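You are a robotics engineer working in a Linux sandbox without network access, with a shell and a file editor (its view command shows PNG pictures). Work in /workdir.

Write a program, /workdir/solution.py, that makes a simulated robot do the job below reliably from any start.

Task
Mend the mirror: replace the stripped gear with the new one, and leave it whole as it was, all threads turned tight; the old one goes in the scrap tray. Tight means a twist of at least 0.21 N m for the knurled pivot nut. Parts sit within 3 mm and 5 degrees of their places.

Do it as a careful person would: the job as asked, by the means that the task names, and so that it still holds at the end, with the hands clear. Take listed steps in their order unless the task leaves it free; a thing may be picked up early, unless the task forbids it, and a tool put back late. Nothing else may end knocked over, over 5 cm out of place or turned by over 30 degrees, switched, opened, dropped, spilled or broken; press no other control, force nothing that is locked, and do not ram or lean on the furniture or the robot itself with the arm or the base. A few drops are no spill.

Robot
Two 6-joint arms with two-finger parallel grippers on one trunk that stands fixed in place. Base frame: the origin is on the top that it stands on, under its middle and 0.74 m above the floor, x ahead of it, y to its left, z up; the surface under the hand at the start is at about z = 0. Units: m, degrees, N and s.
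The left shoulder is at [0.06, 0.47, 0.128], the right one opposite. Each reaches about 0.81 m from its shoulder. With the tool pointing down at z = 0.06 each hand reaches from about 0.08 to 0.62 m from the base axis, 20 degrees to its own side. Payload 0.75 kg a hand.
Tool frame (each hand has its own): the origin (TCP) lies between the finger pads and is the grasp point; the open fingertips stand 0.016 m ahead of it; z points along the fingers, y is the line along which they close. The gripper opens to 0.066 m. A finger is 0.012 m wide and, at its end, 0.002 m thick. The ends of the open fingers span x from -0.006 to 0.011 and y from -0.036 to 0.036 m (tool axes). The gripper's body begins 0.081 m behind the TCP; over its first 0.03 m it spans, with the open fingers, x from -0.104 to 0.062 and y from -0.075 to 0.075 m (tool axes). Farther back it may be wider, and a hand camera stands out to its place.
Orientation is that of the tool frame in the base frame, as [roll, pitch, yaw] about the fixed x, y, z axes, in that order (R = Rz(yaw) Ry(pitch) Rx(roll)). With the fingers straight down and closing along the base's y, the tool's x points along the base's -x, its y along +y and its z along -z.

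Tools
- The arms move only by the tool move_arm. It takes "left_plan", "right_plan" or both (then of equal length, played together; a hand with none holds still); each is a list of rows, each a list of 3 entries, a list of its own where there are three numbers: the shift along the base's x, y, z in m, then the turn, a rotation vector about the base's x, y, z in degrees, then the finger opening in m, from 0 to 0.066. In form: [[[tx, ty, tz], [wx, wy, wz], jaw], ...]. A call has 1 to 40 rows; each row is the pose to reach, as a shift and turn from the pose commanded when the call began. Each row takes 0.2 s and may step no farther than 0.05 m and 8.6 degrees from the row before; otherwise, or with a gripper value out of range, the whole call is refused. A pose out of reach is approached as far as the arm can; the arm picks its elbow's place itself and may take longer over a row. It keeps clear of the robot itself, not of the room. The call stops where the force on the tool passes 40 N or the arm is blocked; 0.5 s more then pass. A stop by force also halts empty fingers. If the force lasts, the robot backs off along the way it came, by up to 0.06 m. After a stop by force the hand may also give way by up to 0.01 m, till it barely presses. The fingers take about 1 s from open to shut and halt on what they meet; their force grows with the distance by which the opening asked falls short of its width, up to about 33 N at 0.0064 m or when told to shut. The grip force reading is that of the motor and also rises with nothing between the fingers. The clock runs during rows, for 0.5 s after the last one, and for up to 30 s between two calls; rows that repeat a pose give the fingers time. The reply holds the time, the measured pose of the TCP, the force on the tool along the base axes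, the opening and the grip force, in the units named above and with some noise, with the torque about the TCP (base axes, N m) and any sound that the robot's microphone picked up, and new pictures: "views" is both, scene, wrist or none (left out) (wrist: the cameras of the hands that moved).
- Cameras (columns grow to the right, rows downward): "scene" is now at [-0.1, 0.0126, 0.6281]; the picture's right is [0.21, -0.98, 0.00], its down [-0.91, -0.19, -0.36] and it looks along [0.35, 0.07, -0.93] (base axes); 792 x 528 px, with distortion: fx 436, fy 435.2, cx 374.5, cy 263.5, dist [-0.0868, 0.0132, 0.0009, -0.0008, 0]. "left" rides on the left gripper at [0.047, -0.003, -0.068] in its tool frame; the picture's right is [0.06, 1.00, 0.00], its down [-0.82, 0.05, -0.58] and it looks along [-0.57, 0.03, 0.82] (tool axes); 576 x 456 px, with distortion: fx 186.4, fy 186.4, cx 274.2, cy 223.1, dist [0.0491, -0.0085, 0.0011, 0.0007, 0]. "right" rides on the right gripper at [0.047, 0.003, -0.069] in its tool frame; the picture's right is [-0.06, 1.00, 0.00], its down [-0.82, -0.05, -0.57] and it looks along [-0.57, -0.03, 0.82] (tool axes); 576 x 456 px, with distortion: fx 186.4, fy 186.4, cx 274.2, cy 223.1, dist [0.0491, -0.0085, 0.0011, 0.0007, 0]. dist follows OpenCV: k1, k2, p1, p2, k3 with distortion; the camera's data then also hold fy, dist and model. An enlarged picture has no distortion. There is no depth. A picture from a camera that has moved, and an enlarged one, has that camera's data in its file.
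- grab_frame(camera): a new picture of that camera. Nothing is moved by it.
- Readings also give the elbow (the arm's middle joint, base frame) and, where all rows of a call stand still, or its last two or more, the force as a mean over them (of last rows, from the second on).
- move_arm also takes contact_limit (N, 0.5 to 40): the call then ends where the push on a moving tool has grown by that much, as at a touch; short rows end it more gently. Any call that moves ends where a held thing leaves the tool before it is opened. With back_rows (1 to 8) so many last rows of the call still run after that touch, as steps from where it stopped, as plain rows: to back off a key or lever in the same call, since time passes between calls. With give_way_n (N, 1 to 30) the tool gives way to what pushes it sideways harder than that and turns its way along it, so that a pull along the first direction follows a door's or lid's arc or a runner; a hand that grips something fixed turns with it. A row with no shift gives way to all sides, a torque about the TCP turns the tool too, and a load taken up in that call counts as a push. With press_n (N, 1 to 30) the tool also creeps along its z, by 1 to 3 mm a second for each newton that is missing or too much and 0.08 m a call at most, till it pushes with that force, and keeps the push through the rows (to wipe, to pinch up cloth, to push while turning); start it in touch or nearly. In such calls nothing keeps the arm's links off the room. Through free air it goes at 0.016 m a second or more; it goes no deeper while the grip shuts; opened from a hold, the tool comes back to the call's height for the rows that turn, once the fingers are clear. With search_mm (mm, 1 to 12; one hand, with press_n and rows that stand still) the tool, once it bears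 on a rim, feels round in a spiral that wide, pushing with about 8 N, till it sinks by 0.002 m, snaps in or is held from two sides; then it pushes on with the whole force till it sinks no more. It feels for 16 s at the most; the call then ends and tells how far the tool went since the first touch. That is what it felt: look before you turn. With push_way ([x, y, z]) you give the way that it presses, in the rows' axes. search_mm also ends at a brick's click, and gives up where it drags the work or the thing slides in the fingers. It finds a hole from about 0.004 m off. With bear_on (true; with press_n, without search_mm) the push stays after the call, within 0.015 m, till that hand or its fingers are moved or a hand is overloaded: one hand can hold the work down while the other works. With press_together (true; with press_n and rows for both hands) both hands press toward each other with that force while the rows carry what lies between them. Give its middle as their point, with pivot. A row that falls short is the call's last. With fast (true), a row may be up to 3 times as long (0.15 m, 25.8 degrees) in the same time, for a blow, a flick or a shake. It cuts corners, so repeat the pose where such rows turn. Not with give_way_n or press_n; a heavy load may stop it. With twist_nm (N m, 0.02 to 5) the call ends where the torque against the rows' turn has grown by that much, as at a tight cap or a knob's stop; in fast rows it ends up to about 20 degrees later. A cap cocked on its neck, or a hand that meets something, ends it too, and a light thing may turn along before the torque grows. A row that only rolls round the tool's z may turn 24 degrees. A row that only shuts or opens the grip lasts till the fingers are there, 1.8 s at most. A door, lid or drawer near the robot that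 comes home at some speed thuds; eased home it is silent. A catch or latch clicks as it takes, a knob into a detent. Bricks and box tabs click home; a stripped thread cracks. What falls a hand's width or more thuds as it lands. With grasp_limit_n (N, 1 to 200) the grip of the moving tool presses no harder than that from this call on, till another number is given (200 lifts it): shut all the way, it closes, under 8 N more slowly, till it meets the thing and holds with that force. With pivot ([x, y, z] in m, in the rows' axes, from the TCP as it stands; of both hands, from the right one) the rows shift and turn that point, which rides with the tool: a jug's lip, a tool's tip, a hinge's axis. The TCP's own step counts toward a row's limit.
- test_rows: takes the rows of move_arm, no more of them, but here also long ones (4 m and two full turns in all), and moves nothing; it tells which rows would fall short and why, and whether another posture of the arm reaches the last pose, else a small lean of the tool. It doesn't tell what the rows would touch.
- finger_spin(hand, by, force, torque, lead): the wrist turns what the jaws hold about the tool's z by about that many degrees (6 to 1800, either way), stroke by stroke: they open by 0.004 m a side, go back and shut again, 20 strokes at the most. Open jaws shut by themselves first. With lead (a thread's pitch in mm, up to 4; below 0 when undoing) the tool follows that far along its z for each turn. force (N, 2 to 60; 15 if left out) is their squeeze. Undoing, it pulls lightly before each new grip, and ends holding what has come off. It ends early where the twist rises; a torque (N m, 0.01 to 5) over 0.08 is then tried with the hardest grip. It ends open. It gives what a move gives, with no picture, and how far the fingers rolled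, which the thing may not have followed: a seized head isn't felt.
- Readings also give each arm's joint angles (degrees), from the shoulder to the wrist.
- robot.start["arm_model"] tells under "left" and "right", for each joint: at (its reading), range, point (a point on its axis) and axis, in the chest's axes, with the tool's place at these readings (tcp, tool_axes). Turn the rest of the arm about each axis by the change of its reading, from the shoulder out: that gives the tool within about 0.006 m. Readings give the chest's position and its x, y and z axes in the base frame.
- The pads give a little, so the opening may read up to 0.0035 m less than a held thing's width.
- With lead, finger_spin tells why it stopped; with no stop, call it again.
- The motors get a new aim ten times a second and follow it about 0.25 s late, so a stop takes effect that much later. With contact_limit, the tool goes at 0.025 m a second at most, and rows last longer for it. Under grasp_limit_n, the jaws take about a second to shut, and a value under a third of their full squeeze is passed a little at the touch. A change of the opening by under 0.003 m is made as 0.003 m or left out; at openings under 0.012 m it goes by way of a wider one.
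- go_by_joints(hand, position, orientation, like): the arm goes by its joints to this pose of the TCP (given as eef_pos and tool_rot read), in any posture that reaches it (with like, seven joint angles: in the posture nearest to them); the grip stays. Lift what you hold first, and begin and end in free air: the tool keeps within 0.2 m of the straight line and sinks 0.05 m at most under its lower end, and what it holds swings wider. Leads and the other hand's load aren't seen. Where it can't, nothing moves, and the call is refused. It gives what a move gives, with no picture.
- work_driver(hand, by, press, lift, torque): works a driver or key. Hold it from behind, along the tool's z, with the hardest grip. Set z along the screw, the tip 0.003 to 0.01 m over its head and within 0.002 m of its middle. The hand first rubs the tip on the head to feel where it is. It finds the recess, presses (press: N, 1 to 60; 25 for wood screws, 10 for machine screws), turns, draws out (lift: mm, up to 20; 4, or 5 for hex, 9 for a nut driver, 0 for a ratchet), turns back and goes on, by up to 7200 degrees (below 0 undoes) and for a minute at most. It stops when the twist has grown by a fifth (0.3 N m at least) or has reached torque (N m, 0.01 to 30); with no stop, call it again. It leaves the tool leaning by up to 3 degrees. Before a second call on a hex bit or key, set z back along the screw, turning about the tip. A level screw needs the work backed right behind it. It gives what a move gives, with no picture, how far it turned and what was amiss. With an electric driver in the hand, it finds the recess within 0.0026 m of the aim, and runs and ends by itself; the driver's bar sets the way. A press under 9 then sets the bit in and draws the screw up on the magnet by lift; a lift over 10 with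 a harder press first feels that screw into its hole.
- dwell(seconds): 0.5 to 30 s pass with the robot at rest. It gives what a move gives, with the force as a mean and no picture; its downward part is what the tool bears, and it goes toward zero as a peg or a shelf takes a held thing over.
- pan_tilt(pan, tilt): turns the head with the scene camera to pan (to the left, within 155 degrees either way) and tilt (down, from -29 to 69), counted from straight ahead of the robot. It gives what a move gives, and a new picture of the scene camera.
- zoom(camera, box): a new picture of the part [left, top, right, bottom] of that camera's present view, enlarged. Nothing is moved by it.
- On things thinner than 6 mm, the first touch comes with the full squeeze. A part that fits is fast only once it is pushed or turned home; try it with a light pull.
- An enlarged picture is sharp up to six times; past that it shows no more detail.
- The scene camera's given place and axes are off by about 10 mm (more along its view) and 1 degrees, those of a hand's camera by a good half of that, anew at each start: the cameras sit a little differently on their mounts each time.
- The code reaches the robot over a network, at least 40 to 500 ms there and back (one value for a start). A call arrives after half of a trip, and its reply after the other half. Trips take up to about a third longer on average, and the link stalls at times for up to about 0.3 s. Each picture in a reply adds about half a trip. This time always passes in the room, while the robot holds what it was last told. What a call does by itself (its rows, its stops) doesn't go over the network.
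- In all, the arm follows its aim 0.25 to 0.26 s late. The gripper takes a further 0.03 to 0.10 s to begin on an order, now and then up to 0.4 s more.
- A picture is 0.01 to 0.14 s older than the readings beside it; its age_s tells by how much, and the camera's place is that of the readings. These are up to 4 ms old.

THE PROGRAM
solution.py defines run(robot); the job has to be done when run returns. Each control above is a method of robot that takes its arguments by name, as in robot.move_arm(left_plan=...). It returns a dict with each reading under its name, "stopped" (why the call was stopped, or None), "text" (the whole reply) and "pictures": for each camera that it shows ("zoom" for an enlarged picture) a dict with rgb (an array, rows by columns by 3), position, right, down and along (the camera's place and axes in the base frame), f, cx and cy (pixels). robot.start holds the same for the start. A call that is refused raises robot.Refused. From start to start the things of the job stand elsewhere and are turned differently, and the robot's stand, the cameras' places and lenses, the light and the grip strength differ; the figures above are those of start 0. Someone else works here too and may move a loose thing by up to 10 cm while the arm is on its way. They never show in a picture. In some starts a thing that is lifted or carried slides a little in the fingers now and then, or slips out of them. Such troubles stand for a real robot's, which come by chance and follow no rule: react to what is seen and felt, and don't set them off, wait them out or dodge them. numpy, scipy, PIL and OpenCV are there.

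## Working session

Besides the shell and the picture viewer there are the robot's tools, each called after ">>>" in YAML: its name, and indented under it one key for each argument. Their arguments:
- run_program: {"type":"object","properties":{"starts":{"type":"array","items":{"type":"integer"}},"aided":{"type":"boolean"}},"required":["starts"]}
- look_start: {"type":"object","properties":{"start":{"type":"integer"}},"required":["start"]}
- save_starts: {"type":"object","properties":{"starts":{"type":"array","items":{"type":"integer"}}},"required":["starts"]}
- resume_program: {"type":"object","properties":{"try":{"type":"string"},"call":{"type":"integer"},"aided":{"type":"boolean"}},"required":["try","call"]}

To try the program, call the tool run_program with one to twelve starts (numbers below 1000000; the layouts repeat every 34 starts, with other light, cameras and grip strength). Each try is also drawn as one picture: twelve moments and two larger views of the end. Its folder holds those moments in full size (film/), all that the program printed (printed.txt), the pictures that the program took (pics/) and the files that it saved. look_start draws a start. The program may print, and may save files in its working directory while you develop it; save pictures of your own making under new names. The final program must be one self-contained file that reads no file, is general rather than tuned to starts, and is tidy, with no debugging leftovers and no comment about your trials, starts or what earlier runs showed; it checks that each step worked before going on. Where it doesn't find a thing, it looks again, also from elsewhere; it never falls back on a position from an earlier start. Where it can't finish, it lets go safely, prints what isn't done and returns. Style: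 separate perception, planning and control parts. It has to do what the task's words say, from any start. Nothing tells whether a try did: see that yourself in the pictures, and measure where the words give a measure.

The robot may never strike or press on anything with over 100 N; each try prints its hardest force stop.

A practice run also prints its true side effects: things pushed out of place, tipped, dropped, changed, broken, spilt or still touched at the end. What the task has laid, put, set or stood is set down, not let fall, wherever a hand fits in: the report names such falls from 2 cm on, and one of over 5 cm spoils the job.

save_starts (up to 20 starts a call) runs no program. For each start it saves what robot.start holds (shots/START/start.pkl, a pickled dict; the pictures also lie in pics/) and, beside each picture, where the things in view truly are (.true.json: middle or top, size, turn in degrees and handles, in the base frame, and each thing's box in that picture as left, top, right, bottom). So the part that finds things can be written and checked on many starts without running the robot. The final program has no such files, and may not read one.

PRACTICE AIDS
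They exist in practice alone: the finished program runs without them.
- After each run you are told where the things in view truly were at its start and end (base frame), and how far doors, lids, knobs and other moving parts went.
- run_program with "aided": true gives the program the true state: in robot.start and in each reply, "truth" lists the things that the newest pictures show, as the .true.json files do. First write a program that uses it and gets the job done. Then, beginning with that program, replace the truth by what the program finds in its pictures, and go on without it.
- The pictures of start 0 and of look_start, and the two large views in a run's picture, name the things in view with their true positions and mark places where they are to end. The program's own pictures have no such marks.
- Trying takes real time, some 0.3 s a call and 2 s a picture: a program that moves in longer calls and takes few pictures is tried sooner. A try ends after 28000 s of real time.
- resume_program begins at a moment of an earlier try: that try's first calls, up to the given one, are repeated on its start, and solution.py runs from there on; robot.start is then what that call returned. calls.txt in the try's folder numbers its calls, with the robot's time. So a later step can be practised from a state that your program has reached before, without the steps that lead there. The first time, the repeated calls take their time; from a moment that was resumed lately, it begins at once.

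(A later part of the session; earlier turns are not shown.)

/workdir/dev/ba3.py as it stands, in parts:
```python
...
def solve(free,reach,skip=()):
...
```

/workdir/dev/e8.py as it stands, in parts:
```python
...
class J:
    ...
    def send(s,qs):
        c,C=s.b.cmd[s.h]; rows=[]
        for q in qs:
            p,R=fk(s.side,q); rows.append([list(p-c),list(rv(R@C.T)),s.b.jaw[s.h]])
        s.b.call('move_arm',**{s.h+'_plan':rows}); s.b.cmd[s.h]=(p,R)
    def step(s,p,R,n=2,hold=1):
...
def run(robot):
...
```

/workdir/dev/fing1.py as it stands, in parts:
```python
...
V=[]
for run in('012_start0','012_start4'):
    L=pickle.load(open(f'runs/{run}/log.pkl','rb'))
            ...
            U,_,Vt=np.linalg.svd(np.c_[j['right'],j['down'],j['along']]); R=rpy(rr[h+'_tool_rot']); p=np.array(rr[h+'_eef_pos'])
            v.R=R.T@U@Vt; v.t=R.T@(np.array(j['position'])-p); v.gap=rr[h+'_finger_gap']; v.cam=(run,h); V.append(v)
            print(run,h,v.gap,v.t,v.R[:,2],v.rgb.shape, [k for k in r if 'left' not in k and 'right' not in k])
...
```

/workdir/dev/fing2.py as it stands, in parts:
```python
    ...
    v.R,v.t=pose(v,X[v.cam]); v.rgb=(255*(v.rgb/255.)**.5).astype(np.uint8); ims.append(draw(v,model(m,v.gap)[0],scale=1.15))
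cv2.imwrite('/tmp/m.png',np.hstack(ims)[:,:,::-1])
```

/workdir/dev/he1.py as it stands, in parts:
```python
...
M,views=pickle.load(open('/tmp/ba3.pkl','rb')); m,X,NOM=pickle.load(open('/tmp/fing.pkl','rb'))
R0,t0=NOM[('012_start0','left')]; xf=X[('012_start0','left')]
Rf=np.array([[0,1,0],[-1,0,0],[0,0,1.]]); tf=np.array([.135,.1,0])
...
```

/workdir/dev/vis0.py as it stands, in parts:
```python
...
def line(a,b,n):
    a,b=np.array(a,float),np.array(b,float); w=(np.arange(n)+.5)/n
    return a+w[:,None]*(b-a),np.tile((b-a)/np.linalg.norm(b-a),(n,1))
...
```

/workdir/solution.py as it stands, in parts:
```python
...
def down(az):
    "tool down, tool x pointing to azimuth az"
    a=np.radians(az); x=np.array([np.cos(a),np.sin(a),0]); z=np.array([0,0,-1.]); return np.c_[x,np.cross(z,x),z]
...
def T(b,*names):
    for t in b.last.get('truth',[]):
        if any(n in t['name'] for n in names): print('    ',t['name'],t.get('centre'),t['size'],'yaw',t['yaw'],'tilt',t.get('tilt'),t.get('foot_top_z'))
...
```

```bash
mkdir -p /workdir/src && cd /workdir && cat > src/a_base.py <<'E'
"""Replace the stripped gear in a door mirror's fold drive.

The drive is a stack on a post (gear, thrust ring, spring, knurled nut) under a cover.
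The arm on the post's side takes the stack apart and builds it up again with the new
gear; the old gear goes to the scrap tray, by way of the other arm where that is needed.

Parts of this file: geometry, the things, perception, planning, control, the job.
Units are metres, radians and newtons. Poses are 4 x 4 matrices.
"""
from dataclasses import dataclass

import cv2
import numpy as np
from scipy import ndimage
from scipy.optimize import least_squares
from scipy.spatial.transform import Rotation


class Trouble(Exception):
    """A step could not be done."""


# ======================================================================================
# Geometry
# ======================================================================================

DEG = np.pi / 180
UP = np.array([0.0, 0.0, 1.0])


def turn(vector):
    """Rotation matrix of a rotation vector."""
    return cv2.Rodrigues(np.array(vector, float))[0]


def turn_vector(matrix):
    return Rotation.from_matrix(matrix).as_rotvec()


def about_z(angle):
    c, s = np.cos(angle), np.sin(angle)
    return np.array([[c, -s, 0], [s, c, 0], [0, 0, 1]])


def about_y(angle):
    c, s = np.cos(angle), np.sin(angle)
    return np.array([[c, 0, s], [0, 1, 0], [-s, 0, c]])


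def pose(position=(0, 0, 0), axes=None):
    result = np.eye(4)
    result[:3, 3] = position
    if axes is not None:
        result[:3, :3] = axes
    return result


def inverse(frame):
    return pose(-frame[:3, :3].T @ frame[:3, 3], frame[:3, :3].T)


def place(frame, points):
    """Points given in a frame, seen from outside it."""
    return np.asarray(points, float) @ frame[:3, :3].T + frame[:3, 3]


def shifted(frame, shift):
    return pose(shift) @ frame


def raised(frame, height):
    return shifted(frame, height * UP)


def nudged(frame, step):
    """The frame turned about its origin by step[:3] and shifted by step[3:]."""
    return pose(frame[:3, 3] + step[3:], turn(step[:3]) @ frame[:3, :3])


def difference(frame, other):
    """The step that nudges the other frame onto this one."""
    return np.r_[turn_vector(frame[:3, :3] @ other[:3, :3].T), frame[:3, 3] - other[:3, 3]]


def upright(position, heading=0.0):
    return pose(position, about_z(heading))


def hanging(position, heading):
    """Tool pose with the fingers straight down and the tool's x along the heading."""
    return pose(position, about_z(heading) @ np.diag([1.0, -1.0, -1.0]))


def heading_of(frame):
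    return np.arctan2(frame[1, 0], frame[0, 0])


def tilt_of(frame):
    """Angle between the frame's z axis and the vertical, up or down."""
    return np.arccos(min(1.0, abs(frame[2, 2])))


def wrapped(angle):
    return (angle + np.pi) % (2 * np.pi) - np.pi


def unit(vectors):
    return vectors / np.maximum(np.linalg.norm(vectors, axis=-1, keepdims=True), 1e-12)


def length(vector):
    return float(np.linalg.norm(vector))


def grid(*axes):
    return np.stack(np.meshgrid(*axes, indexing="ij"), -1).reshape(-1, len(axes))


class Kinematics:
    """One arm's chain: base, shoulder, elbow, forearm roll, wrist pitch, tool roll."""

    UPPER_ARM, FOREARM, HAND, CRANK = 0.3059, 0.300, 0.1997, 11.25 * DEG
    LOW = np.array([-170, -100, 20, -170, 12, -170]) * DEG
    HIGH = np.array([170, 68, 172, 170, 123, 170]) * DEG

    def __init__(self, side):
        self.shoulder = np.array([0.06, 0.47 * side, 0.128])

    def links(self, joints):
        """The elbow, the wrist and the tool's pose at these joint angles."""
        base = about_z(joints[0])
        forearm = base @ about_y(joints[1] + joints[2])
        axes = forearm @ about_z(joints[3]) @ about_y(joints[4]) @ about_z(joints[5])
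        elbow = self.shoulder + self.UPPER_ARM * (base @ about_y(joints[1] + self.CRANK))[:, 2]
        wrist = elbow + self.FOREARM * forearm[:, 2]
        return elbow, wrist, pose(wrist + self.HAND * axes[:, 2], axes)

    def tool(self, joints):
        return self.links(joints)[2]

    def joints(self, tool):
        """Joint angles for a tool pose, elbow up; the arm is stretched if it is too far."""
        upper, fore = self.UPPER_ARM, self.FOREARM
        wrist = tool[:3, 3] - self.HAND * tool[:3, 2] - self.shoulder
        bend = np.arccos(np.clip((wrist @ wrist - upper**2 - fore**2) / (2 * upper * fore), -1, 1))
        lean = (np.arctan2(np.hypot(*wrist[:2]), wrist[2])
                - np.arctan2(fore * np.sin(bend), upper + fore * np.cos(bend)))
        base = np.arctan2(wrist[1], wrist[0])
        rest = (about_z(base) @ about_y(lean + bend)).T @ tool[:3, :3]
        return np.array([base, lean - self.CRANK, bend + self.CRANK,
                         np.arctan2(rest[1, 2], rest[0, 2]), np.arccos(np.clip(rest[2, 2], -1, 1)),
                         np.arctan2(rest[2, 1], -rest[2, 0])])

    def allows(self, joints):
        return bool(np.all(joints > self.LOW) and np.all(joints < self.HIGH))


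class Solid:
    """A box, or an upright cylinder, about the origin of its frame."""

    def __init__(self, frame, half, round_=False, bevel=0.0):
        self.frame, self.half, self.round, self.bevel = frame, np.array(half, float), round_, bevel

    @classmethod
    def box(cls, low, high, bevel=0.0):
        low, high = np.array(low, float), np.array(high, float)
        return cls(pose((low + high) / 2), (high - low) / 2, bevel=bevel)

    @classmethod
    def drum(cls, x, y, radius, bottom, top):
        return cls(pose([x, y, (bottom + top) / 2]), [radius, radius, (top - bottom) / 2], True)

    def moved(self, frame):
        return Solid(frame @ self.frame, self.half, self.round, self.bevel)

    def distance(self, points):
        """Distance of each point from the surface, below zero inside."""
        local = (points - self.frame[:3, 3]) @ self.frame[:3, :3]
        if self.round:
            over = np.stack([np.hypot(local[..., 0], local[..., 1]), abs(local[..., 2])], -1)
            over = over - self.half[1:]
        else:
            over = abs(local) - self.half + self.bevel
        outside = np.linalg.norm(np.maximum(over, 0), axis=-1)
        return outside + np.minimum(over.max(-1), 0) - self.bevel

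    def hides(self, eye, points, slack=0.0012):
        """Whether the solid stands between the eye and each point."""
        start = place(inverse(self.frame), eye)
        way = (points - eye) @ self.frame[:3, :3]
        way = np.where(abs(way) < 1e-9, 1e-9, way)
        near, far = (-self.half - start) / way, (self.half - start) / way
        enter, leave = np.minimum(near, far).max(1), np.maximum(near, far).min(1)
        if self.round:
            a, b = (way[:, :2] ** 2).sum(1), way[:, :2] @ start[:2]
            root = np.sqrt(np.maximum(b * b - a * (start[:2] @ start[:2] - self.half[0] ** 2), 0))
            enter, leave = np.maximum(enter, (-b - root) / a), np.minimum(leave, (-b + root) / a)
        return (enter < np.minimum(leave, 1 - slack / np.linalg.norm(way, axis=1))) & (leave > 0)


# An outline is an array with one row per edge sample: the point, the edge's direction
# and a shade. Seen along the edge from the camera's side, shade 1 means darker on the
# left, -1 darker on the right, and 0 that it may be either.

def segment(start, end, count, shade=0):
    start, end = np.array(start, float), np.array(end, float)
    share = (np.arange(count)[:, None] + 0.5) / count
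    return np.c_[start + share * (end - start), np.tile(unit(end - start), (count, 1)),
                 np.full(count, shade)]


def circle(radius, height, count, shade=0, middle=(0.0, 0.0)):
    angle = np.arange(count) * 2 * np.pi / count
    cos, sin, flat = np.cos(angle), np.sin(angle), np.zeros(count)
    return np.c_[middle[0] + radius * cos, middle[1] + radius * sin, flat + height,
                 -sin, cos, flat, flat + shade]


def polygon(corners, spacing, shade=0, trim=0.0):
    """The sides of a closed polygon, leaving out a length at each corner."""
    corners = np.array(corners, float)
    sides = []
    for start, end in zip(corners, np.roll(corners, -1, 0)):
        cut = trim * unit(end - start)
        count = max(1, round((length(end - start) - 2 * trim) / spacing))
        sides.append(segment(start + cut, end - cut, count, shade))
    return np.vstack(sides)


def rectangle(x0, x1, half_y, height, spacing, shade=0, trim=0.0):
    corners = [(x0, -half_y, height), (x1, -half_y, height), (x1, half_y, height), (x0, half_y, height)]
    return polygon(corners, spacing, shade, trim)


def moved_outline(frame, outline):
    return np.c_[place(frame, outline[:, :3]), outline[:, 3:6] @ frame[:3, :3].T, outline[:, 6]]

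E
cat > src/c1_edges.py <<'E'

# ======================================================================================
# Perception
# ======================================================================================

class Shot:
    """A picture with its lens, the camera's pose, and a mask of what is not the robot's hand."""

    def __init__(self, picture, frame=None):
        self.rgb = np.asarray(picture["rgb"])
        self.size = np.array(self.rgb.shape[1::-1])
        self.focal = np.array([picture["f"], picture.get("fy", picture["f"])], float)
        self.middle = np.array([picture["cx"], picture["cy"]], float)
        self.dist = np.array(picture.get("dist", np.zeros(5)), float)
        self.frame = self.given_frame(picture) if frame is None else frame
        self.free = np.ones(self.rgb.shape[:2], bool)
        level = max(60.0, float(np.percentile(self.rgb, 92)))
        self.tone = cv2.GaussianBlur(np.sqrt(self.rgb.astype(np.float32) / level + 0.01), (0, 0), 0.8)

    @staticmethod
    def given_frame(picture):
        left, _, right = np.linalg.svd(np.c_[picture["right"], picture["down"], picture["along"]])
        return pose(picture["position"], left @ right)

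    @property
    def eye(self):
        return self.frame[:3, 3]

    def project(self, points):
        local = (np.asarray(points, float) - self.eye) @ self.frame[:3, :3]
        depth = np.maximum(local[..., 2], 1e-4)
        x, y = local[..., 0] / depth, local[..., 1] / depth
        if self.dist.any():
            k1, k2, p1, p2 = self.dist[:4]
            r = np.minimum(x * x + y * y, 5.0)
            gain = 1 + k1 * r + k2 * r * r
            x, y = (x * gain + 2 * p1 * x * y + p2 * (r + 2 * x * x),
                    y * gain + 2 * p2 * x * y + p1 * (r + 2 * y * y))
        return np.stack([x, y], -1) * self.focal + self.middle

    def rays(self, pixels):
        lens = np.array([[self.focal[0], 0, self.middle[0]], [0, self.focal[1], self.middle[1]], [0, 0, 1]])
        flat = cv2.undistortPoints(np.array(pixels, float).reshape(-1, 1, 2), lens, self.dist).reshape(-1, 2)
        return np.c_[flat, np.ones(len(flat))] @ self.frame[:3, :3].T

    def on_level(self, pixels, height):
        """Where the pixels' rays meet a horizontal plane."""
        rays = self.rays(pixels)
        return self.eye + rays * ((height - self.eye[2]) / np.minimum(rays[:, 2], -1e-3))[:, None]

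    def cells(self, pixels):
        """Row and column indices of pixels, held inside the picture."""
        whole = np.clip(np.rint(pixels), 0, self.size - 1).astype(int)
        return whole[..., 1], whole[..., 0]

    def shows(self, pixels, border=3):
        inside = np.all((pixels > border) & (pixels < self.size - 1 - border), -1)
        return inside & self.free[self.cells(pixels)]

    def sample(self, image, pixels):
        pixels = np.clip(pixels, -1e4, 1e4).astype(np.float32)
        return cv2.remap(image, pixels[..., 0], pixels[..., 1], cv2.INTER_LINEAR,
                         borderMode=cv2.BORDER_REPLICATE)

    def trace(self, outline):
        """Pixels of an outline's samples, and the unit normals of its image there."""
        pixels = self.project(outline[:, :3])
        along = unit(self.project(outline[:, :3] + 1e-5 * outline[:, 3:6]) - pixels)
        return pixels, np.c_[-along[:, 1], along[:, 0]]

    def edges_near(self, pixels, normals, shades, reach):
        """For each pixel, the offset along its normal to the likeliest edge, and its strength."""
        steps = np.arange(-reach - 1, reach + 1.01, 0.5)
        along = np.c_[normals[:, 1], -normals[:, 0]]
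        lines = pixels[:, None] + steps[:, None] * normals[:, None]
        profile = sum(self.sample(self.tone, lines + side * along[:, None]) for side in (-1.5, 0, 1.5)) / 3
        slope, steps = profile[:, 2:] - profile[:, :-2], steps[1:-1]
        strength = np.linalg.norm(slope, axis=2)
        strength[slope.sum(2) * shades[:, None] < 0] = 0
        peak = np.zeros(strength.shape, bool)
        peak[:, 1:-1] = (strength[:, 1:-1] >= strength[:, 2:]) & (strength[:, 1:-1] > strength[:, :-2])
        merit = np.sqrt(strength) * np.exp(-0.5 * (steps / (0.7 * reach)) ** 2) * peak
        best = np.clip(merit.argmax(1), 1, len(steps) - 2)
        rows = np.arange(len(best))
        before, at, after = (strength[rows, best + k] for k in (-1, 0, 1))
        refine = 0.25 * (before - after) / np.minimum(before - 2 * at + after, -1e-9)
        return steps[best] + np.clip(refine, -0.5, 0.5), at * peak[rows, best]

    def slopes(self, blur):
        """Brightness gradient of the picture, softly capped, for a search that tolerates offsets."""
        grey = cv2.GaussianBlur(self.tone.mean(2), (0, 0), blur)
        slope = np.stack([cv2.Sobel(grey, cv2.CV_32F, 1, 0), cv2.Sobel(grey, cv2.CV_32F, 0, 1)], -1)
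        slope *= blur / 8
        return slope / (np.linalg.norm(slope, axis=2, keepdims=True) + 0.03) * self.free[..., None]


@dataclass
class Fit:
    """A pose found in pictures; support is the share of the visible outline that lies on edges."""
    frame: np.ndarray
    support: float
    seen: int


FAINTEST_EDGE = 0.02


def visible_edges(shot, outline_of, frame):
    """The samples of a thing's outline that the shot can show: outline, pixels and normals."""
    outline = moved_outline(frame, outline_of(place(inverse(frame), shot.eye)))
    pixels, normals = shot.trace(outline)
    shown = shot.shows(pixels)
    return outline[shown], pixels[shown], normals[shown]


def fit_outline(views, start, spread, reaches, expected=None):
    """Refine a pose until the outlines lie on the pictures' edges.

    views holds (shot, outline_of) pairs, where outline_of gives the outline that an eye
    at some place in the thing's frame sees. spread is how far the pose may be from the
    expected one, in turn and shift; reaches are the search widths in pixels, round by round.
    """
    frame, expected = start, start if expected is None else expected
    stiffness = np.diag(np.asarray(spread, float) ** -2)
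    hits = []
    for reach in reaches:
        slopes, offsets, hits = [], [], []
        for shot, outline_of in views:
            outline, pixels, normals = visible_edges(shot, outline_of, frame)
            if not len(outline):
                continue
            offset, strength = shot.edges_near(pixels, normals, outline[:, 6], reach)
            found = strength > FAINTEST_EDGE
            pull = np.stack([((shot.project(outline[:, :3] + 1e-5 * axis) - pixels) * normals).sum(1)
                             for axis in np.eye(3)], 1) / 1e-5
            slopes.append(np.c_[np.cross(outline[:, :3] - frame[:3, 3], pull), pull][found])
            offsets.append(offset[found])
            hits.append(found & (abs(offset) < 1.2))
        if not slopes:
            return Fit(frame, 0.0, 0)
        slopes, offsets, step = np.vstack(slopes), np.concatenate(offsets), np.zeros(6)
        away = difference(frame, expected)
        for scale in np.maximum(reach * np.array([0.5, 0.35, 0.25, 0.2]), 0.5):
            weights = 1 / (1 + ((offsets - slopes @ step) / scale) ** 2) / (2 * scale) ** 2
            step = np.linalg.solve(slopes.T @ (weights[:, None] * slopes) + stiffness,
                                   slopes.T @ (weights * offsets) - stiffness @ away)
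        frame = nudged(frame, step)
    hits = np.concatenate(hits)
    return Fit(frame, float(hits.mean()), len(hits))


def best_shifts(shot, outline_of, frame, shifts, count, blur=2.0, slopes=None):
    """The few shifts of a pose, far apart in the picture, at which its outline best meets edges."""
    outline = moved_outline(frame, outline_of(place(inverse(frame), shot.eye)))
    outline = outline[::max(1, len(outline) // 160)]
    normals = shot.trace(outline)[1]
    pixels = shot.project(outline[None, :, :3] + shifts[:, None])
    slopes = shot.slopes(blur) if slopes is None else slopes
    across = (slopes[shot.cells(pixels)] * normals).sum(2)
    shown = shot.shows(pixels)
    merits = (np.where(outline[:, 6] == 0, 0.6 * abs(across), across * outline[:, 6]) * shown).sum(1)
    merits = merits / (shown.sum(1) + 0.25 * len(outline))
    probes, chosen = pixels[:, ::len(outline) // 6], []
    for _ in range(count):
        best = int(merits.argmax())
        chosen.append((float(merits[best]), shifted(frame, shifts[best])))
        merits = np.where(abs(probes - probes[best]).max((1, 2)) < 2.5 * blur, -1, merits)
    return chosen


# ---- The hand as its own camera sees it ----------------------------------------------

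def finger_outline(gap):
    """The fingers' edges against the background, in the tool frame."""
    edges = []
    for side in (-1, 1):
        near = np.array([TIP_NEAR, side * gap / 2, TIP_AHEAD])
        far = np.array([TIP_FAR, side * gap / 2, TIP_AHEAD])
        back, ridge = FINGER_BACK * [1, side, 1], FINGER_RIDGE * [1, side, 1]
        outer = near + [0, side * TIP_THICKNESS, 0]
        edges += [segment(near - [0.001, 0, 0], far + [0.001, 0, 0], 8, side),
                  segment(far + 0.001 * back, far + 0.045 * back, 30, side),
                  segment(outer + 0.001 * ridge, outer + 0.025 * ridge, 24, -side)]
    return np.vstack(edges)


def mask_fingers(shot, tool, gap):
    """Mark the pixels that the fingers cover."""
    covered = np.zeros(shot.rgb.shape[:2], np.uint8)
    for side in (-1, 1):
        outline = [place(tool, finger_corners(gap, depth) * [1, side, 1]) for depth in np.arange(0, 0.066, 0.005)]
        for ahead, behind in zip(outline, outline[1:]):
            corners = np.clip(shot.project(np.vstack([ahead, behind])), -3000, 3000)
            cv2.fillConvexPoly(covered, cv2.convexHull(np.rint(corners).astype(np.int32)), 1)
    shot.free = cv2.dilate(covered, np.ones((7, 7), np.uint8)) == 0


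def find_fingers(shots, gaps):
    """Where the tool frame truly lies, from shots whose poses are given in the supposed tool frame."""
    views = [(shot, lambda eye, gap=gap: finger_outline(gap)) for shot, gap in zip(shots, gaps)]
    across = np.arange(-0.012, 0.0121, 0.001)
    shifts = grid(across, across, np.arange(-0.028, 0.0281, 0.002)) @ shots[0].frame[:3, :3].T
    spread = [0.012] * 3 + [0.01] * 3
    fits = [fit_outline(views, start, spread, (10, 7, 5, 3, 2, 2), np.eye(4))
            for _, start in best_shifts(*views[0], np.eye(4), shifts, 3, blur=3.0)]
    return max(fits, key=lambda fit: fit.support)

E
cat > src/b_things.py <<'E'

# ======================================================================================
# The things
# ======================================================================================

# The fingers, in the tool frame. They taper toward their tips, which touch first.
WIDE_OPEN = 0.066
TIP_AHEAD, TIP_NEAR, TIP_FAR, TIP_THICKNESS = 0.016, 0.0084, -0.0014, 0.0019
FINGER_BACK = np.array([-0.358, 0.1016, -1.0])
FINGER_RIDGE = np.array([0.206, 0.44, -1.0])


def finger_corners(gap, depth):
    """Corners of the cross-section of the finger on the +y side, this far behind its tip."""
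    far, inner = TIP_FAR + depth * FINGER_BACK[0], gap / 2 + depth * FINGER_BACK[1]
    near, outer = TIP_NEAR + depth * FINGER_RIDGE[0], gap / 2 + TIP_THICKNESS + depth * FINGER_RIDGE[1]
    return np.array([[x, y, TIP_AHEAD - depth] for x in (far, near) for y in (inner, outer)])

E
cat > build.sh <<'E'
#!/bin/sh
# usage: build.sh [extra dev files...]  -> solution.py
cat src/*.py "$@" > solution.py
E
chmod +x build.sh
cat > dev/ld.py <<'E'
"""load src modules into one namespace + dev helpers"""
import glob,json,pickle,sys,time
for _f in sorted(glob.glob('/workdir/src/*.py')): exec(compile(open(_f).read(),_f,'exec'))
np.set_printoptions(precision=4,suppress=True,linewidth=180)
def pic(path):
    j=json.load(open(path+'.json')); j['rgb']=cv2.imread(path+'.png')[:,:,::-1].copy(); return j
def rpy(v): return Rotation.from_euler('xyz',v,degrees=True).as_matrix()
def canvas(shot,scale=1,gamma=.7):
    im=(255*(shot.rgb/255.)**gamma).astype(np.uint8); im[~shot.free]=im[~shot.free]//2+np.array([60,0,60],np.uint8)
    return cv2.resize(im,None,fx=scale,fy=scale,interpolation=cv2.INTER_CUBIC)
def dots(im,px,scale=1,col=(0,255,0),r=1):
    for p in px:
        if abs(p).max()<5000: cv2.circle(im,tuple(np.round(((p+.5)*scale-.5)*16).astype(int).tolist()),int(16*r),col,-1,cv2.LINE_AA,4)
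    return im
def sheet(ims,cols,path='/tmp/m.png',labels=None):
    h=max(i.shape[0] for i in ims); w=max(i.shape[1] for i in ims); rows=-(-len(ims)//cols); S=np.zeros((rows*h,cols*w,3),np.uint8)
    for k,i in enumerate(ims):
        if labels: cv2.putText(i,str(labels[k]),(4,14),cv2.FONT_HERSHEY_SIMPLEX,.45,(0,255,255),1,cv2.LINE_AA)
        S[k//cols*h:k//cols*h+i.shape[0],k%cols*w:k%cols*w+i.shape[1]]=i
    cv2.imwrite(path,S[:,:,::-1])
def fmt(d): return '%s deg %s mm'%(np.degrees(d[:3]).round(2),(d[3:]*1e3).round(1))
E
cat > dev/t_fing.py <<'E'
from ld import *
D=[];ims=[]
for i in range(20):
    s=pickle.load(open(f'/workdir/shots/{i}/start.pkl','rb'))
    for h in('left','right'):
        tool=pose(s[h+'_eef_pos'],rpy(s[h+'_tool_rot'])); p=s['pictures'][h]; m=inverse(tool)@Shot.given_frame(p)
        sh=Shot(p,m); t=time.time(); f=find_fingers([sh],[s[h+'_finger_gap']]); true=inverse(f.frame)@m
        d=difference(true,m); D.append(np.r_[np.degrees(d[:3]),m[:3,:3].T@d[3:]*1e3])
        if i<4 or f.support<.8: print(i,h,'%.2f'%f.support,f.seen,D[-1].round(1),'%.1fs'%(time.time()-t),m[:3,3])
        if i in(3,7,15):
            mask_fingers(sh,f.frame,.066); ims.append(dots(canvas(sh),sh.project(place(f.frame,finger_outline(.066)[:,:3]))))
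print(np.mean(D,0),np.std(D,0)); sheet(ims,3)
E
cd dev && python3 t_fing.py
```

```text
0 left 1.00 124 [-1.1 -0.3  0.1 -0.9 -0.9 13.5] 0.5s [ 0.0475 -0.0028 -0.0684]
0 right 1.00 124 [ 0.3 -0.3  0.4 -3.2 -0.  -1.4] 0.3s [ 0.0461  0.0037 -0.0681]
1 left 1.00 124 [-0.1 -0.3 -0.3  0.2 -1.5  0.5] 0.4s [ 0.047  -0.0029 -0.0685]
1 right 1.00 124 [-0.3 -0.8  0.2  2.3  1.6  7.1] 0.3s [ 0.0479  0.0035 -0.0683]
2 left 1.00 124 [-0.6  0.1 -0.1 -1.2  0.3 -8. ] 0.3s [ 0.0471 -0.003  -0.0688]
2 right 1.00 124 [ 0.1 -0.9  0.4 -0.3  5.6 12.4] 0.3s [ 0.0484  0.0031 -0.0683]
3 left 1.00 124 [-0.4  0.  -0.6  0.8 -1.3  7.7] 0.3s [ 0.0471 -0.0027 -0.0685]
3 right 1.00 124 [ 0.3 -0.3  0.2  2.1 -0.4 -9.9] 0.4s [ 0.0455  0.0031 -0.0683]
[-0.0594 -0.2403  0.0416 -0.3274 -0.3437  1.2036] [0.4161 0.2759 0.344  2.2669 3.365  5.9465]
```

View /tmp/m.png

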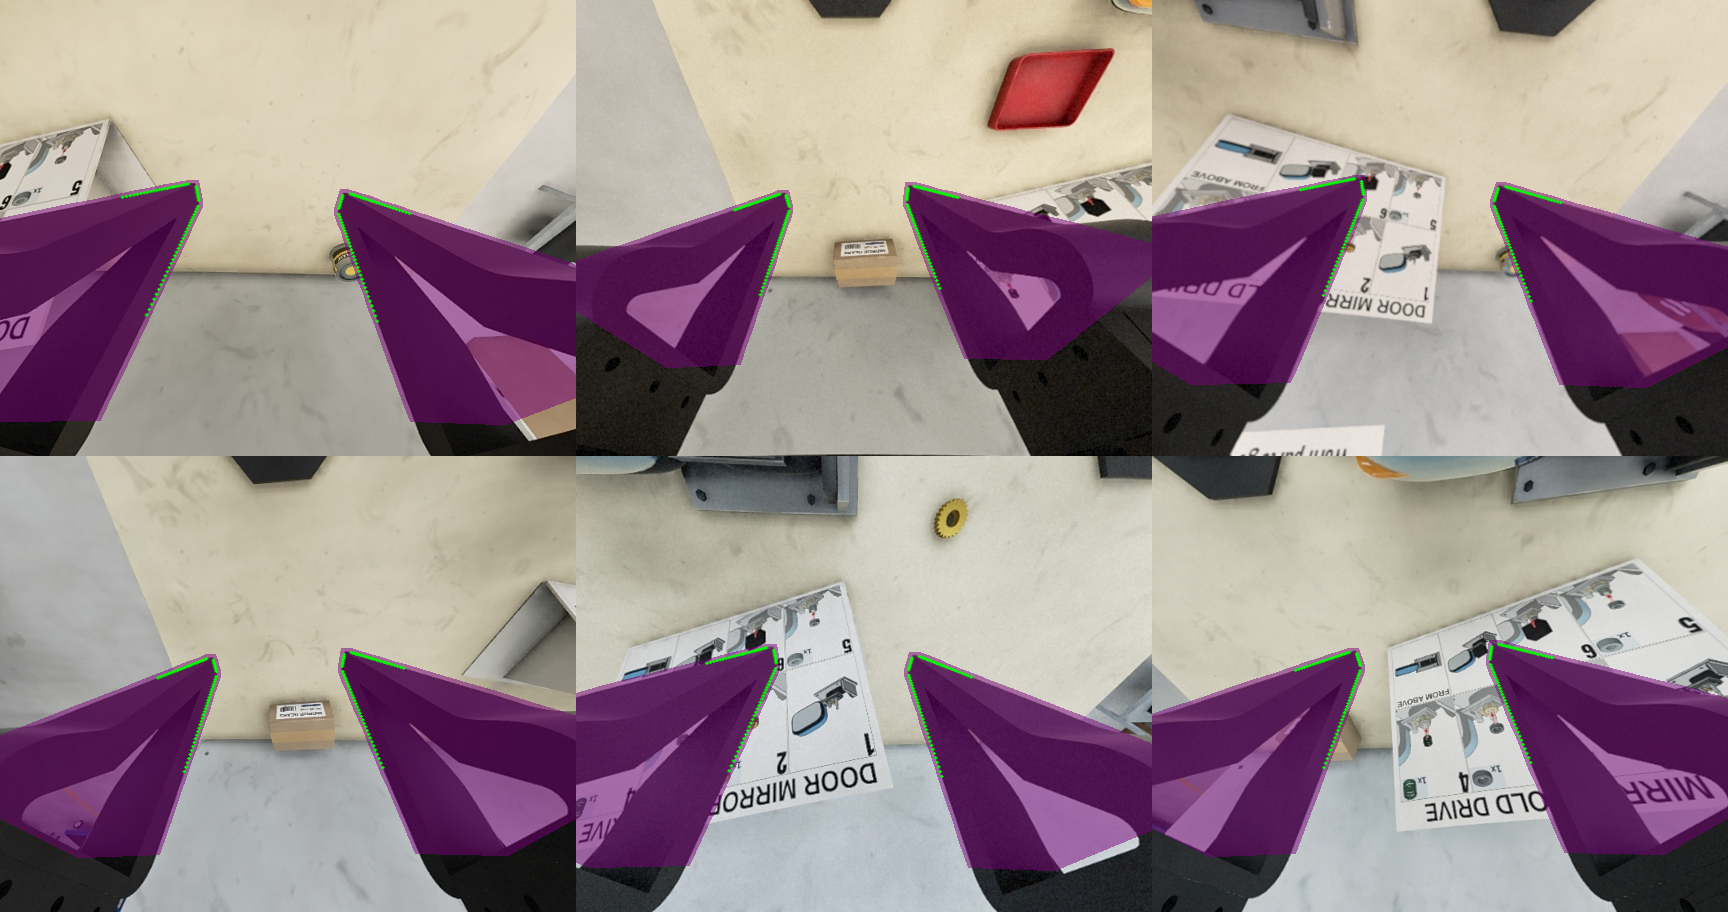

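```bash
cd /workdir && sed -i 's/0.016, 0.0084, -0.0014, 0.0019/0.016, 0.0087, -0.0011, 0.0019/; s/\[-0.358, 0.1016/[-0.362, 0.1016/; s/\[0.206, 0.44/[0.2024, 0.44/' src/b_things.py && python3 - <<'E'
import cv2,numpy as np
ims=[]
for i,h in((7,'left'),(0,'left'),(1,'left'),(8,'left'),(13,'left'),(12,'left'),(9,'left'),(18,'left'),(2,'right'),(10,'right')):
    im=cv2.imread(f'shots/{i}/pics/000_{h}.png')[330:,140:440][::-1,::-1]; ims.append(cv2.resize(im,None,fx=1.3,fy=1.3))
cv2.imwrite('/tmp/m.png',np.vstack([np.hstack(ims[:5]),np.hstack(ims[5:])]))
E
```

```text
(no output)
```

View /tmp/m.png

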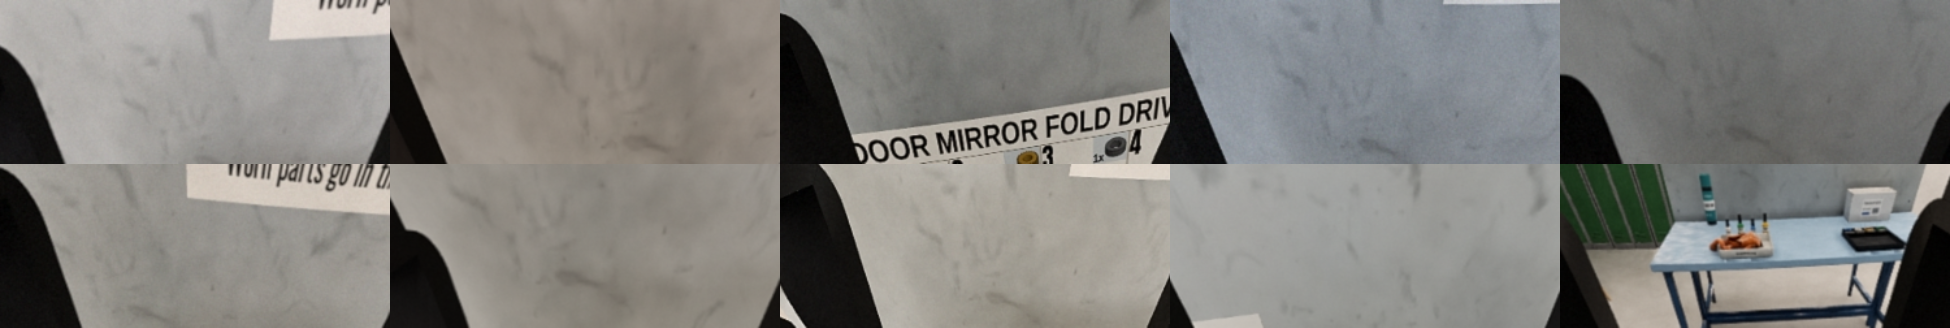

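```bash
cd /workdir/dev && cat > t_lag.py <<'E'
from ld import *
for run in('012_start0','012_start4'):
    L=pickle.load(open(f'../runs/{run}/log.pkl','rb')); s=pickle.load(open(f'../shots/{run[-1]}/start.pkl','rb'))
    for h,side in(('left',1),('right',-1)):
        K=Kinematics(side); rd=lambda r:pose(r[h+'_eef_pos'],rpy(r[h+'_tool_rot'])); aim=rd(s); q=K.joints(aim); D=[]
        for n,a,r in L:
            if n!='move_arm' or h+'_plan' not in a: continue
            row=a[h+'_plan'][-1]; aim=nudged(aim,np.r_[np.radians(row[1]),row[0]]); q2=K.joints(rd(r)); D.append((np.degrees(q2-q),np.degrees(K.joints(aim)-q2),len(a[h+'_plan']))); q=q2
        import matplotlib; matplotlib.use('Agg'); import matplotlib.pyplot as plt
        if 'ax' not in globals(): fig,ax=plt.subplots(4,6,figsize=(18,9)); k=0
        dq=np.array([d[0] for d in D])[2:35]; lag=np.array([d[1] for d in D])[2:35]
        for j in range(6): ax[k,j].plot(np.sign(dq[:,j])*np.sqrt(abs(dq[:,j])).clip(0,2),lag[:,j],'o-',lw=.3,ms=3); ax[k,j].grid()
        k+=1
plt.tight_layout(); plt.savefig('/tmp/m.png',dpi=90)
E
python3 t_lag.py; grep -n "dwell" -B1 ../runs/011_start0/printed.txt | cut -c1-110
```

```text
58-f2 t 595.0 p [0.1383 0.099  0.1608] err mm [-0.7 -2.   0.8] rot [-0.2 -0.1  0.2] F [0.7, -0.8, 3.9] T [0.31
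59:dwell t 597.6 p [0.1382 0.0989 0.1602] err mm [-0.8 -2.1  0.2] rot [-0.1 -0.1  0.2] F [-0.1, 0.9, 2.5] T [0
60:dwell t 600.1 p [0.1382 0.099  0.1598] err mm [-0.8 -2.  -0.2] rot [-0.1 -0.1  0.2] F [-0.3, 0.4, 1.5] T [0
61:dwell t 602.7 p [0.1383 0.0992 0.1592] err mm [-0.7 -1.8 -0.8] rot [ 0.  -0.1  0.2] F [0.0, 0.5, 1.7] T [0.
62- t 604.7 p [0.1382 0.0995 0.1803] err mm [-0.8 -1.5 -9.7] rot [1.1 0.2 0.2] F [0.0, 1.3, -5.4] T [-0.33, -0
63:dwell t 607.2 p [0.1379 0.0992 0.181 ] err mm [-1.1 -1.8 -9. ] rot [1.  0.1 0.2] F [-0.7, 0.9, -4.3] T [-0.
64:dwell t 609.8 p [0.138  0.099  0.1816] err mm [-1.  -2.  -8.4] rot [0.9 0.1 0.2] F [0.5, -0.2, -3.7] T [-0.
65:dwell t 612.4 p [0.138  0.0989 0.1821] err mm [-1.  -2.1 -7.9] rot [0.8 0.1 0.2] F [-0.4, -0.4, -3.4] T [-0Traceback (most recent call last):
  File "/workdir/dev/t_lag.py", line 9, in <module>
    import matplotlib; matplotlib.use('Agg'); import matplotlib.pyplot as plt
    ^^^^^^^^^^^^^^^^^
ModuleNotFoundError: No module named 'matplotlib'
```

```bash
cd /workdir/dev && cat > t_lag.py <<'E'
from ld import *
ims=[]
for run in('012_start0','012_start4'):
    L=pickle.load(open(f'../runs/{run}/log.pkl','rb')); s=pickle.load(open(f'../shots/{run[-1]}/start.pkl','rb'))
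    for h,side in(('left',1),('right',-1)):
        K=Kinematics(side); rd=lambda r:pose(r[h+'_eef_pos'],rpy(r[h+'_tool_rot'])); aim=rd(s); q=K.joints(aim); D=[]
        for n,a,r in L:
            if n!='move_arm' or h+'_plan' not in a: continue
            row=a[h+'_plan'][-1]; aim=nudged(aim,np.r_[np.radians(row[1]),row[0]]); q2=K.joints(rd(r)); D.append((np.degrees(q2-q),np.degrees(K.joints(aim)-q2),len(a[h+'_plan']))); q=q2
        dq=np.array([d[0] for d in D])[2:35]; lag=np.array([d[1] for d in D])[2:35]
        for j in range(6):
            im=np.full((240,300,3),255,np.uint8); x=150+70*np.sign(dq[:,j])*np.sqrt(abs(dq[:,j])).clip(0,2); y=120-80*lag[:,j]
            for g in(-1,-.5,0,.5,1): cv2.line(im,(0,int(120-80*g)),(300,int(120-80*g)),(200,200,200) if g else(0,0,0))
            for g in(-2,-1,0,1,2): cv2.line(im,(150+70*g,0),(150+70*g,240),(200,200,200) if g else(0,0,0))
            ims.append(dots(im,np.c_[x,y],col=(255,0,0),r=2))
sheet(ims,6)
E
python3 t_lag.py
```

```text
(no output)
```

View /tmp/m.png

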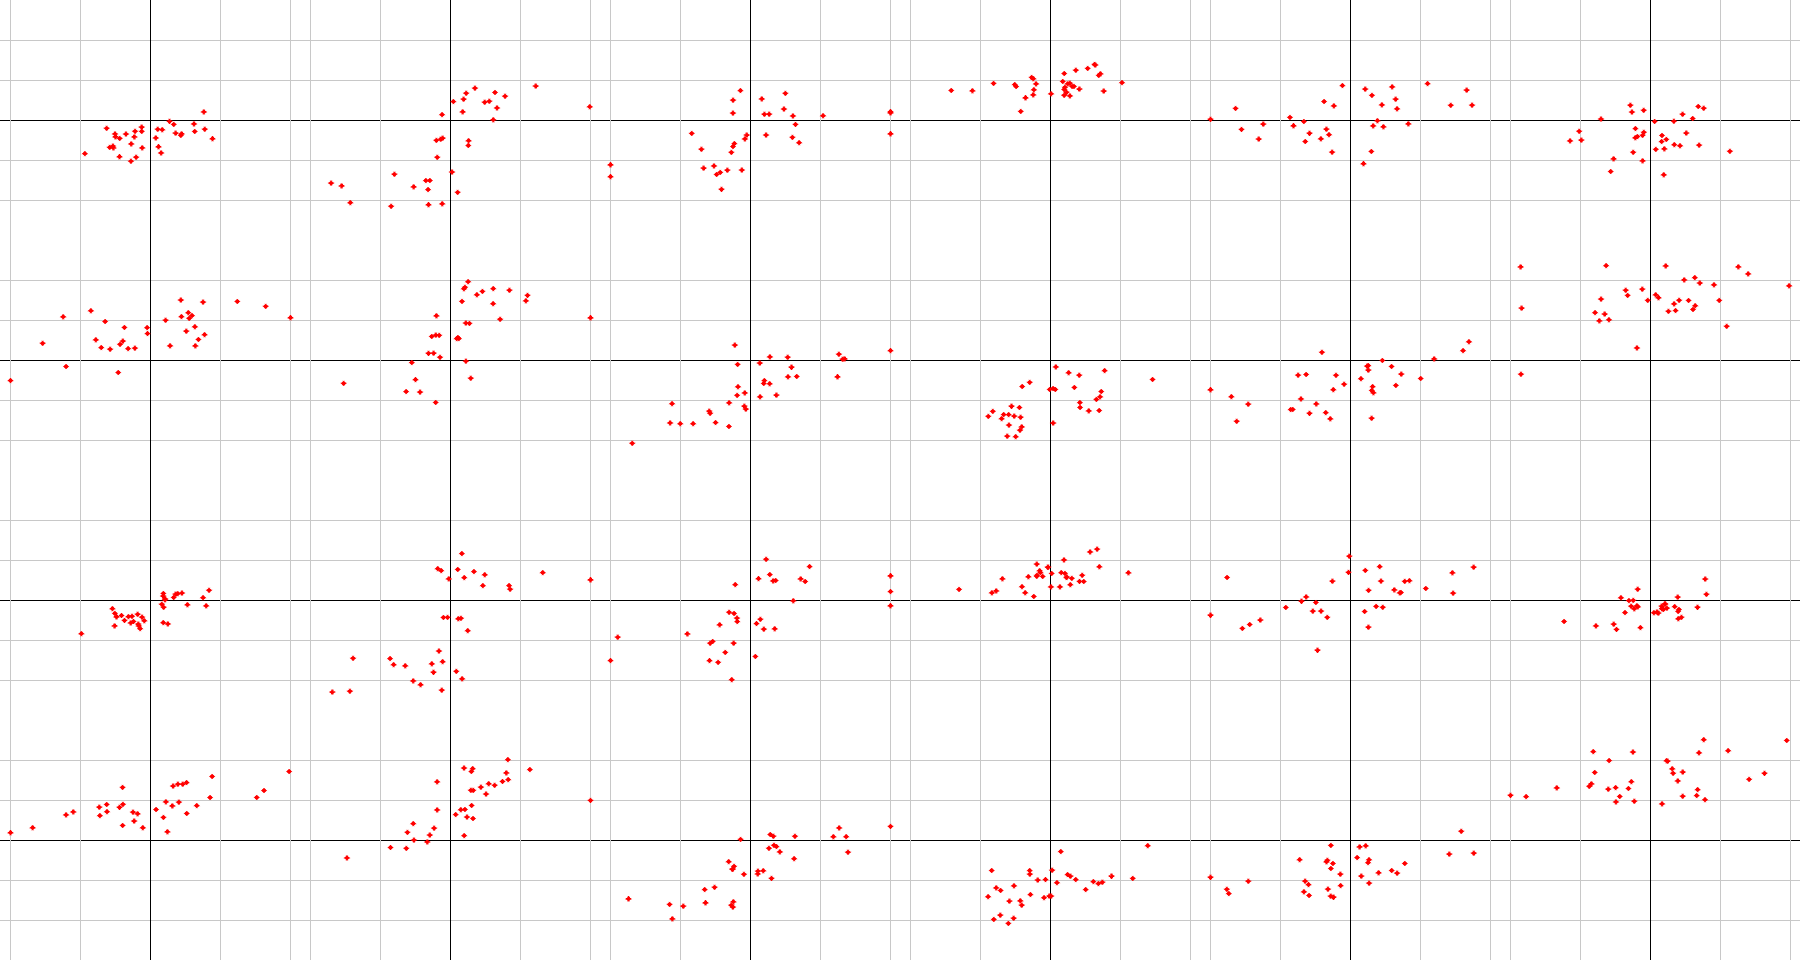

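```bash
cd /workdir/dev && cat > t_lag2.py <<'E'
from ld import *
L=pickle.load(open('../runs/011_start0/log.pkl','rb')); h='left'; K=Kinematics(1); rd=lambda r:pose(r[h+'_eef_pos'],rpy(r[h+'_tool_rot']))
aim=None
for n,a,r in L:
    if n=='move_arm' and len(a['left_plan'])<=2 and length(a['left_plan'][-1][0])<.0012 or (n=='dwell' and aim is not None):
        if aim is None: aim=rd(r); q0=K.joints(aim); p0=aim
        elif n!='dwell': row=a['left_plan'][-1]; aim=nudged(aim,np.r_[np.radians(row[1]),row[0]])
        print(n[0],((aim-p0)[:3,3]*1e3).round(0),((rd(r)-p0)[:3,3]*1e3).round(1),np.degrees(K.joints(aim)-q0).round(2),np.degrees(K.joints(rd(r))-q0).round(2))
E
python3 t_lag2.py | sed 's/  */ /g' | head -46
```

```text
m [0. 0. 0.] [0. 0. 0.] [0. 0. 0. 0. 0. 0.] [0. 0. 0. 0. 0. 0.]
m [1. 0. 0.] [ 0.9 -0.1 -0.7] [ 0.15 0.04 -0.05 -0. 0.01 0.15] [ 0.12 0.14 -0.05 0.02 0. 0.02]
m [2. 0. 0.] [ 1.9 0.1 -2.1] [ 0.3 0.08 -0.1 -0. 0.02 0.3 ] [ 0.25 0.33 -0.01 0.06 -0.02 0.14]
m [3. 0. 0.] [ 1.9 0.1 -2.2] [ 0.45 0.12 -0.15 -0. 0.03 0.45] [ 0.25 0.33 0. 0.06 -0.04 0.14]
m [4. 0. 0.] [ 2.9 0.1 -2.2] [ 0.59 0.16 -0.2 -0. 0.05 0.59] [ 0.4 0.37 -0.05 0.06 -0.03 0.29]
m [5. 0. 0.] [ 4.2 0.4 -2.1] [ 0.74 0.2 -0.25 -0. 0.06 0.74] [ 0.6 0.36 -0.06 0.06 -0.01 0.49]
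m [6. 0. 0.] [ 5.2 0.5 -2.2] [ 0.89 0.24 -0.31 -0. 0.07 0.89] [ 0.75 0.39 -0.07 0.06 -0.02 0.74]
m [5. 0. 0.] [ 5.2 0.5 -2.4] [ 0.74 0.2 -0.25 -0. 0.06 0.74] [ 0.74 0.46 -0.13 0.09 0.05 0.72]
m [4. 0. 0.] [ 4.8 0.3 -2.7] [ 0.59 0.16 -0.2 -0. 0.05 0.59] [ 0.68 0.49 -0.11 0.09 0.01 0.56]
m [3. 0. 0.] [ 3.6 0. -2.8] [ 0.45 0.12 -0.15 -0. 0.03 0.45] [ 0.49 0.5 -0.1 0.09 -0.01 0.37]
m [2. 0. 0.] [ 3. -0.1 -2.4] [ 0.3 0.08 -0.1 -0. 0.02 0.3 ] [ 0.4 0.48 -0.15 0.09 0.06 0.28]
m [1. 0. 0.] [ 2. -0.4 -2.5] [ 0.15 0.04 -0.05 -0. 0.01 0.15] [ 0.24 0.5 -0.15 0.08 0.05 0.12]
m [0. 0. 0.] [ 1.7 -0.5 -2.5] [0. 0. 0. 0. 0. 0.] [ 0.19 0.51 -0.16 0.08 0.05 0.07]
m [-1. 0. 0.] [-0.4 -1.1 -2.7] [-0.15 -0.04 0.05 0. -0.01 -0.15] [-0.14 0.54 -0.17 0.08 0.02 -0.15]
m [-1. 1. 0.] [-0.4 -1.1 -2.7] [-0.12 -0.22 0.28 0. -0.06 -0.12] [-0.14 0.54 -0.17 0.08 0.02 -0.15]
m [-1. 2. 0.] [-0.4 -1. -2.8] [-0.09 -0.4 0.51 0. -0.11 -0.09] [-0.13 0.53 -0.13 0.08 -0. -0.15]
m [-1. 3. 0.] [-0.3 -0.1 -3.4] [-0.05 -0.58 0.74 0. -0.16 -0.05] [-0.1 0.46 0.08 0.1 -0.04 -0.12]
m [-1. 4. 0.] [-0.7 1.1 -5.1] [-0.02 -0.76 0.97 0. -0.21 -0.02] [-0.1 0.5 0.36 0.07 -0.05 -0.12]
m [-1. 5. 0.] [-0.8 1.5 -5.5] [ 0.01 -0.93 1.19 -0. -0.26 0.01] [-0.12 0.5 0.43 0.09 -0.03 -0.14]
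m [-1. 6. 0.] [-1.2 3.4 -7.1] [ 0.04 -1.11 1.42 -0. -0.31 0.04] [-0.1 0.42 0.86 0.05 -0.06 -0.11]
m [-1. 7. 0.] [-0.7 4.5 -7.5] [ 0.08 -1.29 1.65 -0. -0.35 0.08] [ 0.01 0.26 1.15 0.05 -0.19 -0. ]
m [-1. 6. 0.] [-0.7 4.6 -7.4] [ 0.04 -1.11 1.42 -0. -0.31 0.04] [ 0.02 0.23 1.15 0.05 -0.17 0. ]
m [-1. 5. 0.] [-0.7 4.7 -7.4] [ 0.01 -0.93 1.19 -0. -0.26 0.01] [ 0.02 0.22 1.18 0.05 -0.18 0.01]
m [-1. 4. 0.] [-0.8 4.6 -7.2] [-0.02 -0.76 0.97 0. -0.21 -0.02] [ 0. 0.22 1.13 0.05 -0.14 -0.01]
m [-1. 3. 0.] [-1.4 3.2 -5.4] [-0.05 -0.58 0.74 0. -0.16 -0.05] [-0.15 0.17 0.84 0.09 -0.11 -0.17]
m [-1. 2. 0.] [-1.5 2.6 -4.7] [-0.09 -0.4 0.51 0. -0.11 -0.09] [-0.18 0.18 0.69 0.07 -0.07 -0.19]
m [-1. 1. 0.] [-1.2 1.1 -2.6] [-0.12 -0.22 0.28 0. -0.06 -0.12] [-0.19 0.11 0.37 0.08 -0.08 -0.2 ]
m [-1. 0. 0.] [-0.9 0.2 -2.4] [-0.15 -0.04 0.05 0. -0.01 -0.15] [-0.17 0.28 0.11 0.08 0. -0.19]
m [-1. 0. 1.] [-0.9 0.2 -2.2] [-0.15 -0.08 -0.1 0. 0.17 -0.15] [-0.17 0.27 0.09 0.08 0.04 -0.19]
m [-1. 0. 2.] [-0.9 0.3 -1.4] [-0.15 -0.12 -0.24 0. 0.36 -0.15] [-0.18 0.28 -0.09 0.1 0.3 -0.2 ]
m [-1. 0. 3.] [-0.9 0.3 -0.9] [-0.15 -0.15 -0.39 0. 0.54 -0.15] [-0.18 0.26 -0.16 0.1 0.39 -0.2 ]
m [-1. 0. 4.] [-0.9 0.3 -0.8] [-0.15 -0.19 -0.54 0. 0.73 -0.15] [-0.18 0.26 -0.17 0.1 0.41 -0.2 ]
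m [-1. 0. 5.] [-1.1 0.6 -0.1] [-0.15 -0.23 -0.68 0. 0.91 -0.15] [-0.17 0.31 -0.37 0.05 0.77 -0.18]
m [-1. 0. 6.] [-1.2 0.8 0. ] [-0.15 -0.26 -0.83 0. 1.1 -0.15] [-0.18 0.26 -0.34 0.05 0.78 -0.19]
m [-1. 0. 7.] [-1.2 0.8 0.9] [-0.15 -0.3 -0.98 0. 1.28 -0.15] [-0.19 0.29 -0.55 0.07 1.06 -0.2 ]
m [-1. 0. 6.] [-1.3 0.5 1.3] [-0.15 -0.26 -0.83 0. 1.1 -0.15] [-0.2 0.26 -0.59 0.05 1.03 -0.21]
m [-1. 0. 5.] [-1.2 0.4 1.4] [-0.15 -0.23 -0.68 0. 0.91 -0.15] [-0.19 0.28 -0.63 0.05 1.06 -0.2 ]
m [-1. 0. 4.] [-1.1 0.2 1.4] [-0.15 -0.19 -0.54 0. 0.73 -0.15] [-0.18 0.32 -0.68 0.05 1.07 -0.19]
m [-1. 0. 3.] [-0.9 -0.5 1.4] [-0.15 -0.15 -0.39 0. 0.54 -0.15] [-0.2 0.32 -0.68 0.1 0.85 -0.22]
m [-1. 0. 2.] [-0.6 -1.2 1.4] [-0.15 -0.12 -0.24 0. 0.36 -0.15] [-0.16 0.33 -0.69 0.06 0.66 -0.17]
m [-1. 0. 1.] [-0.6 -1.1 1.3] [-0.15 -0.08 -0.1 0. 0.17 -0.15] [-0.16 0.31 -0.66 0.06 0.64 -0.17]
m [-1. 0. 0.] [-0.4 -1.9 0.9] [-0.15 -0.04 0.05 0. -0.01 -0.15] [-0.17 0.28 -0.53 0.1 0.23 -0.19]
d [-1. 0. 0.] [-0.5 -2. 0.3] [-0.15 -0.04 0.05 0. -0.01 -0.15] [-0.2 0.38 -0.55 0.12 0.24 -0.22]
d [-1. 0. 0.] [-0.5 -1.9 -0.1] [-0.15 -0.04 0.05 0. -0.01 -0.15] [-0.2 0.38 -0.46 0.12 0.17 -0.22]
d [-1. 0. 0.] [-0.4 -1.7 -0.7] [-0.15 -0.04 0.05 0. -0.01 -0.15] [-0.19 0.43 -0.42 0.14 0.16 -0.22]
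d [-1. 0. 0.] [-0.8 -1.7 21.1] [-0.15 -0.04 0.05 0. -0.01 -0.15] [-0.25 0.36 -4.55 0.15 5.39 -0.27]
```

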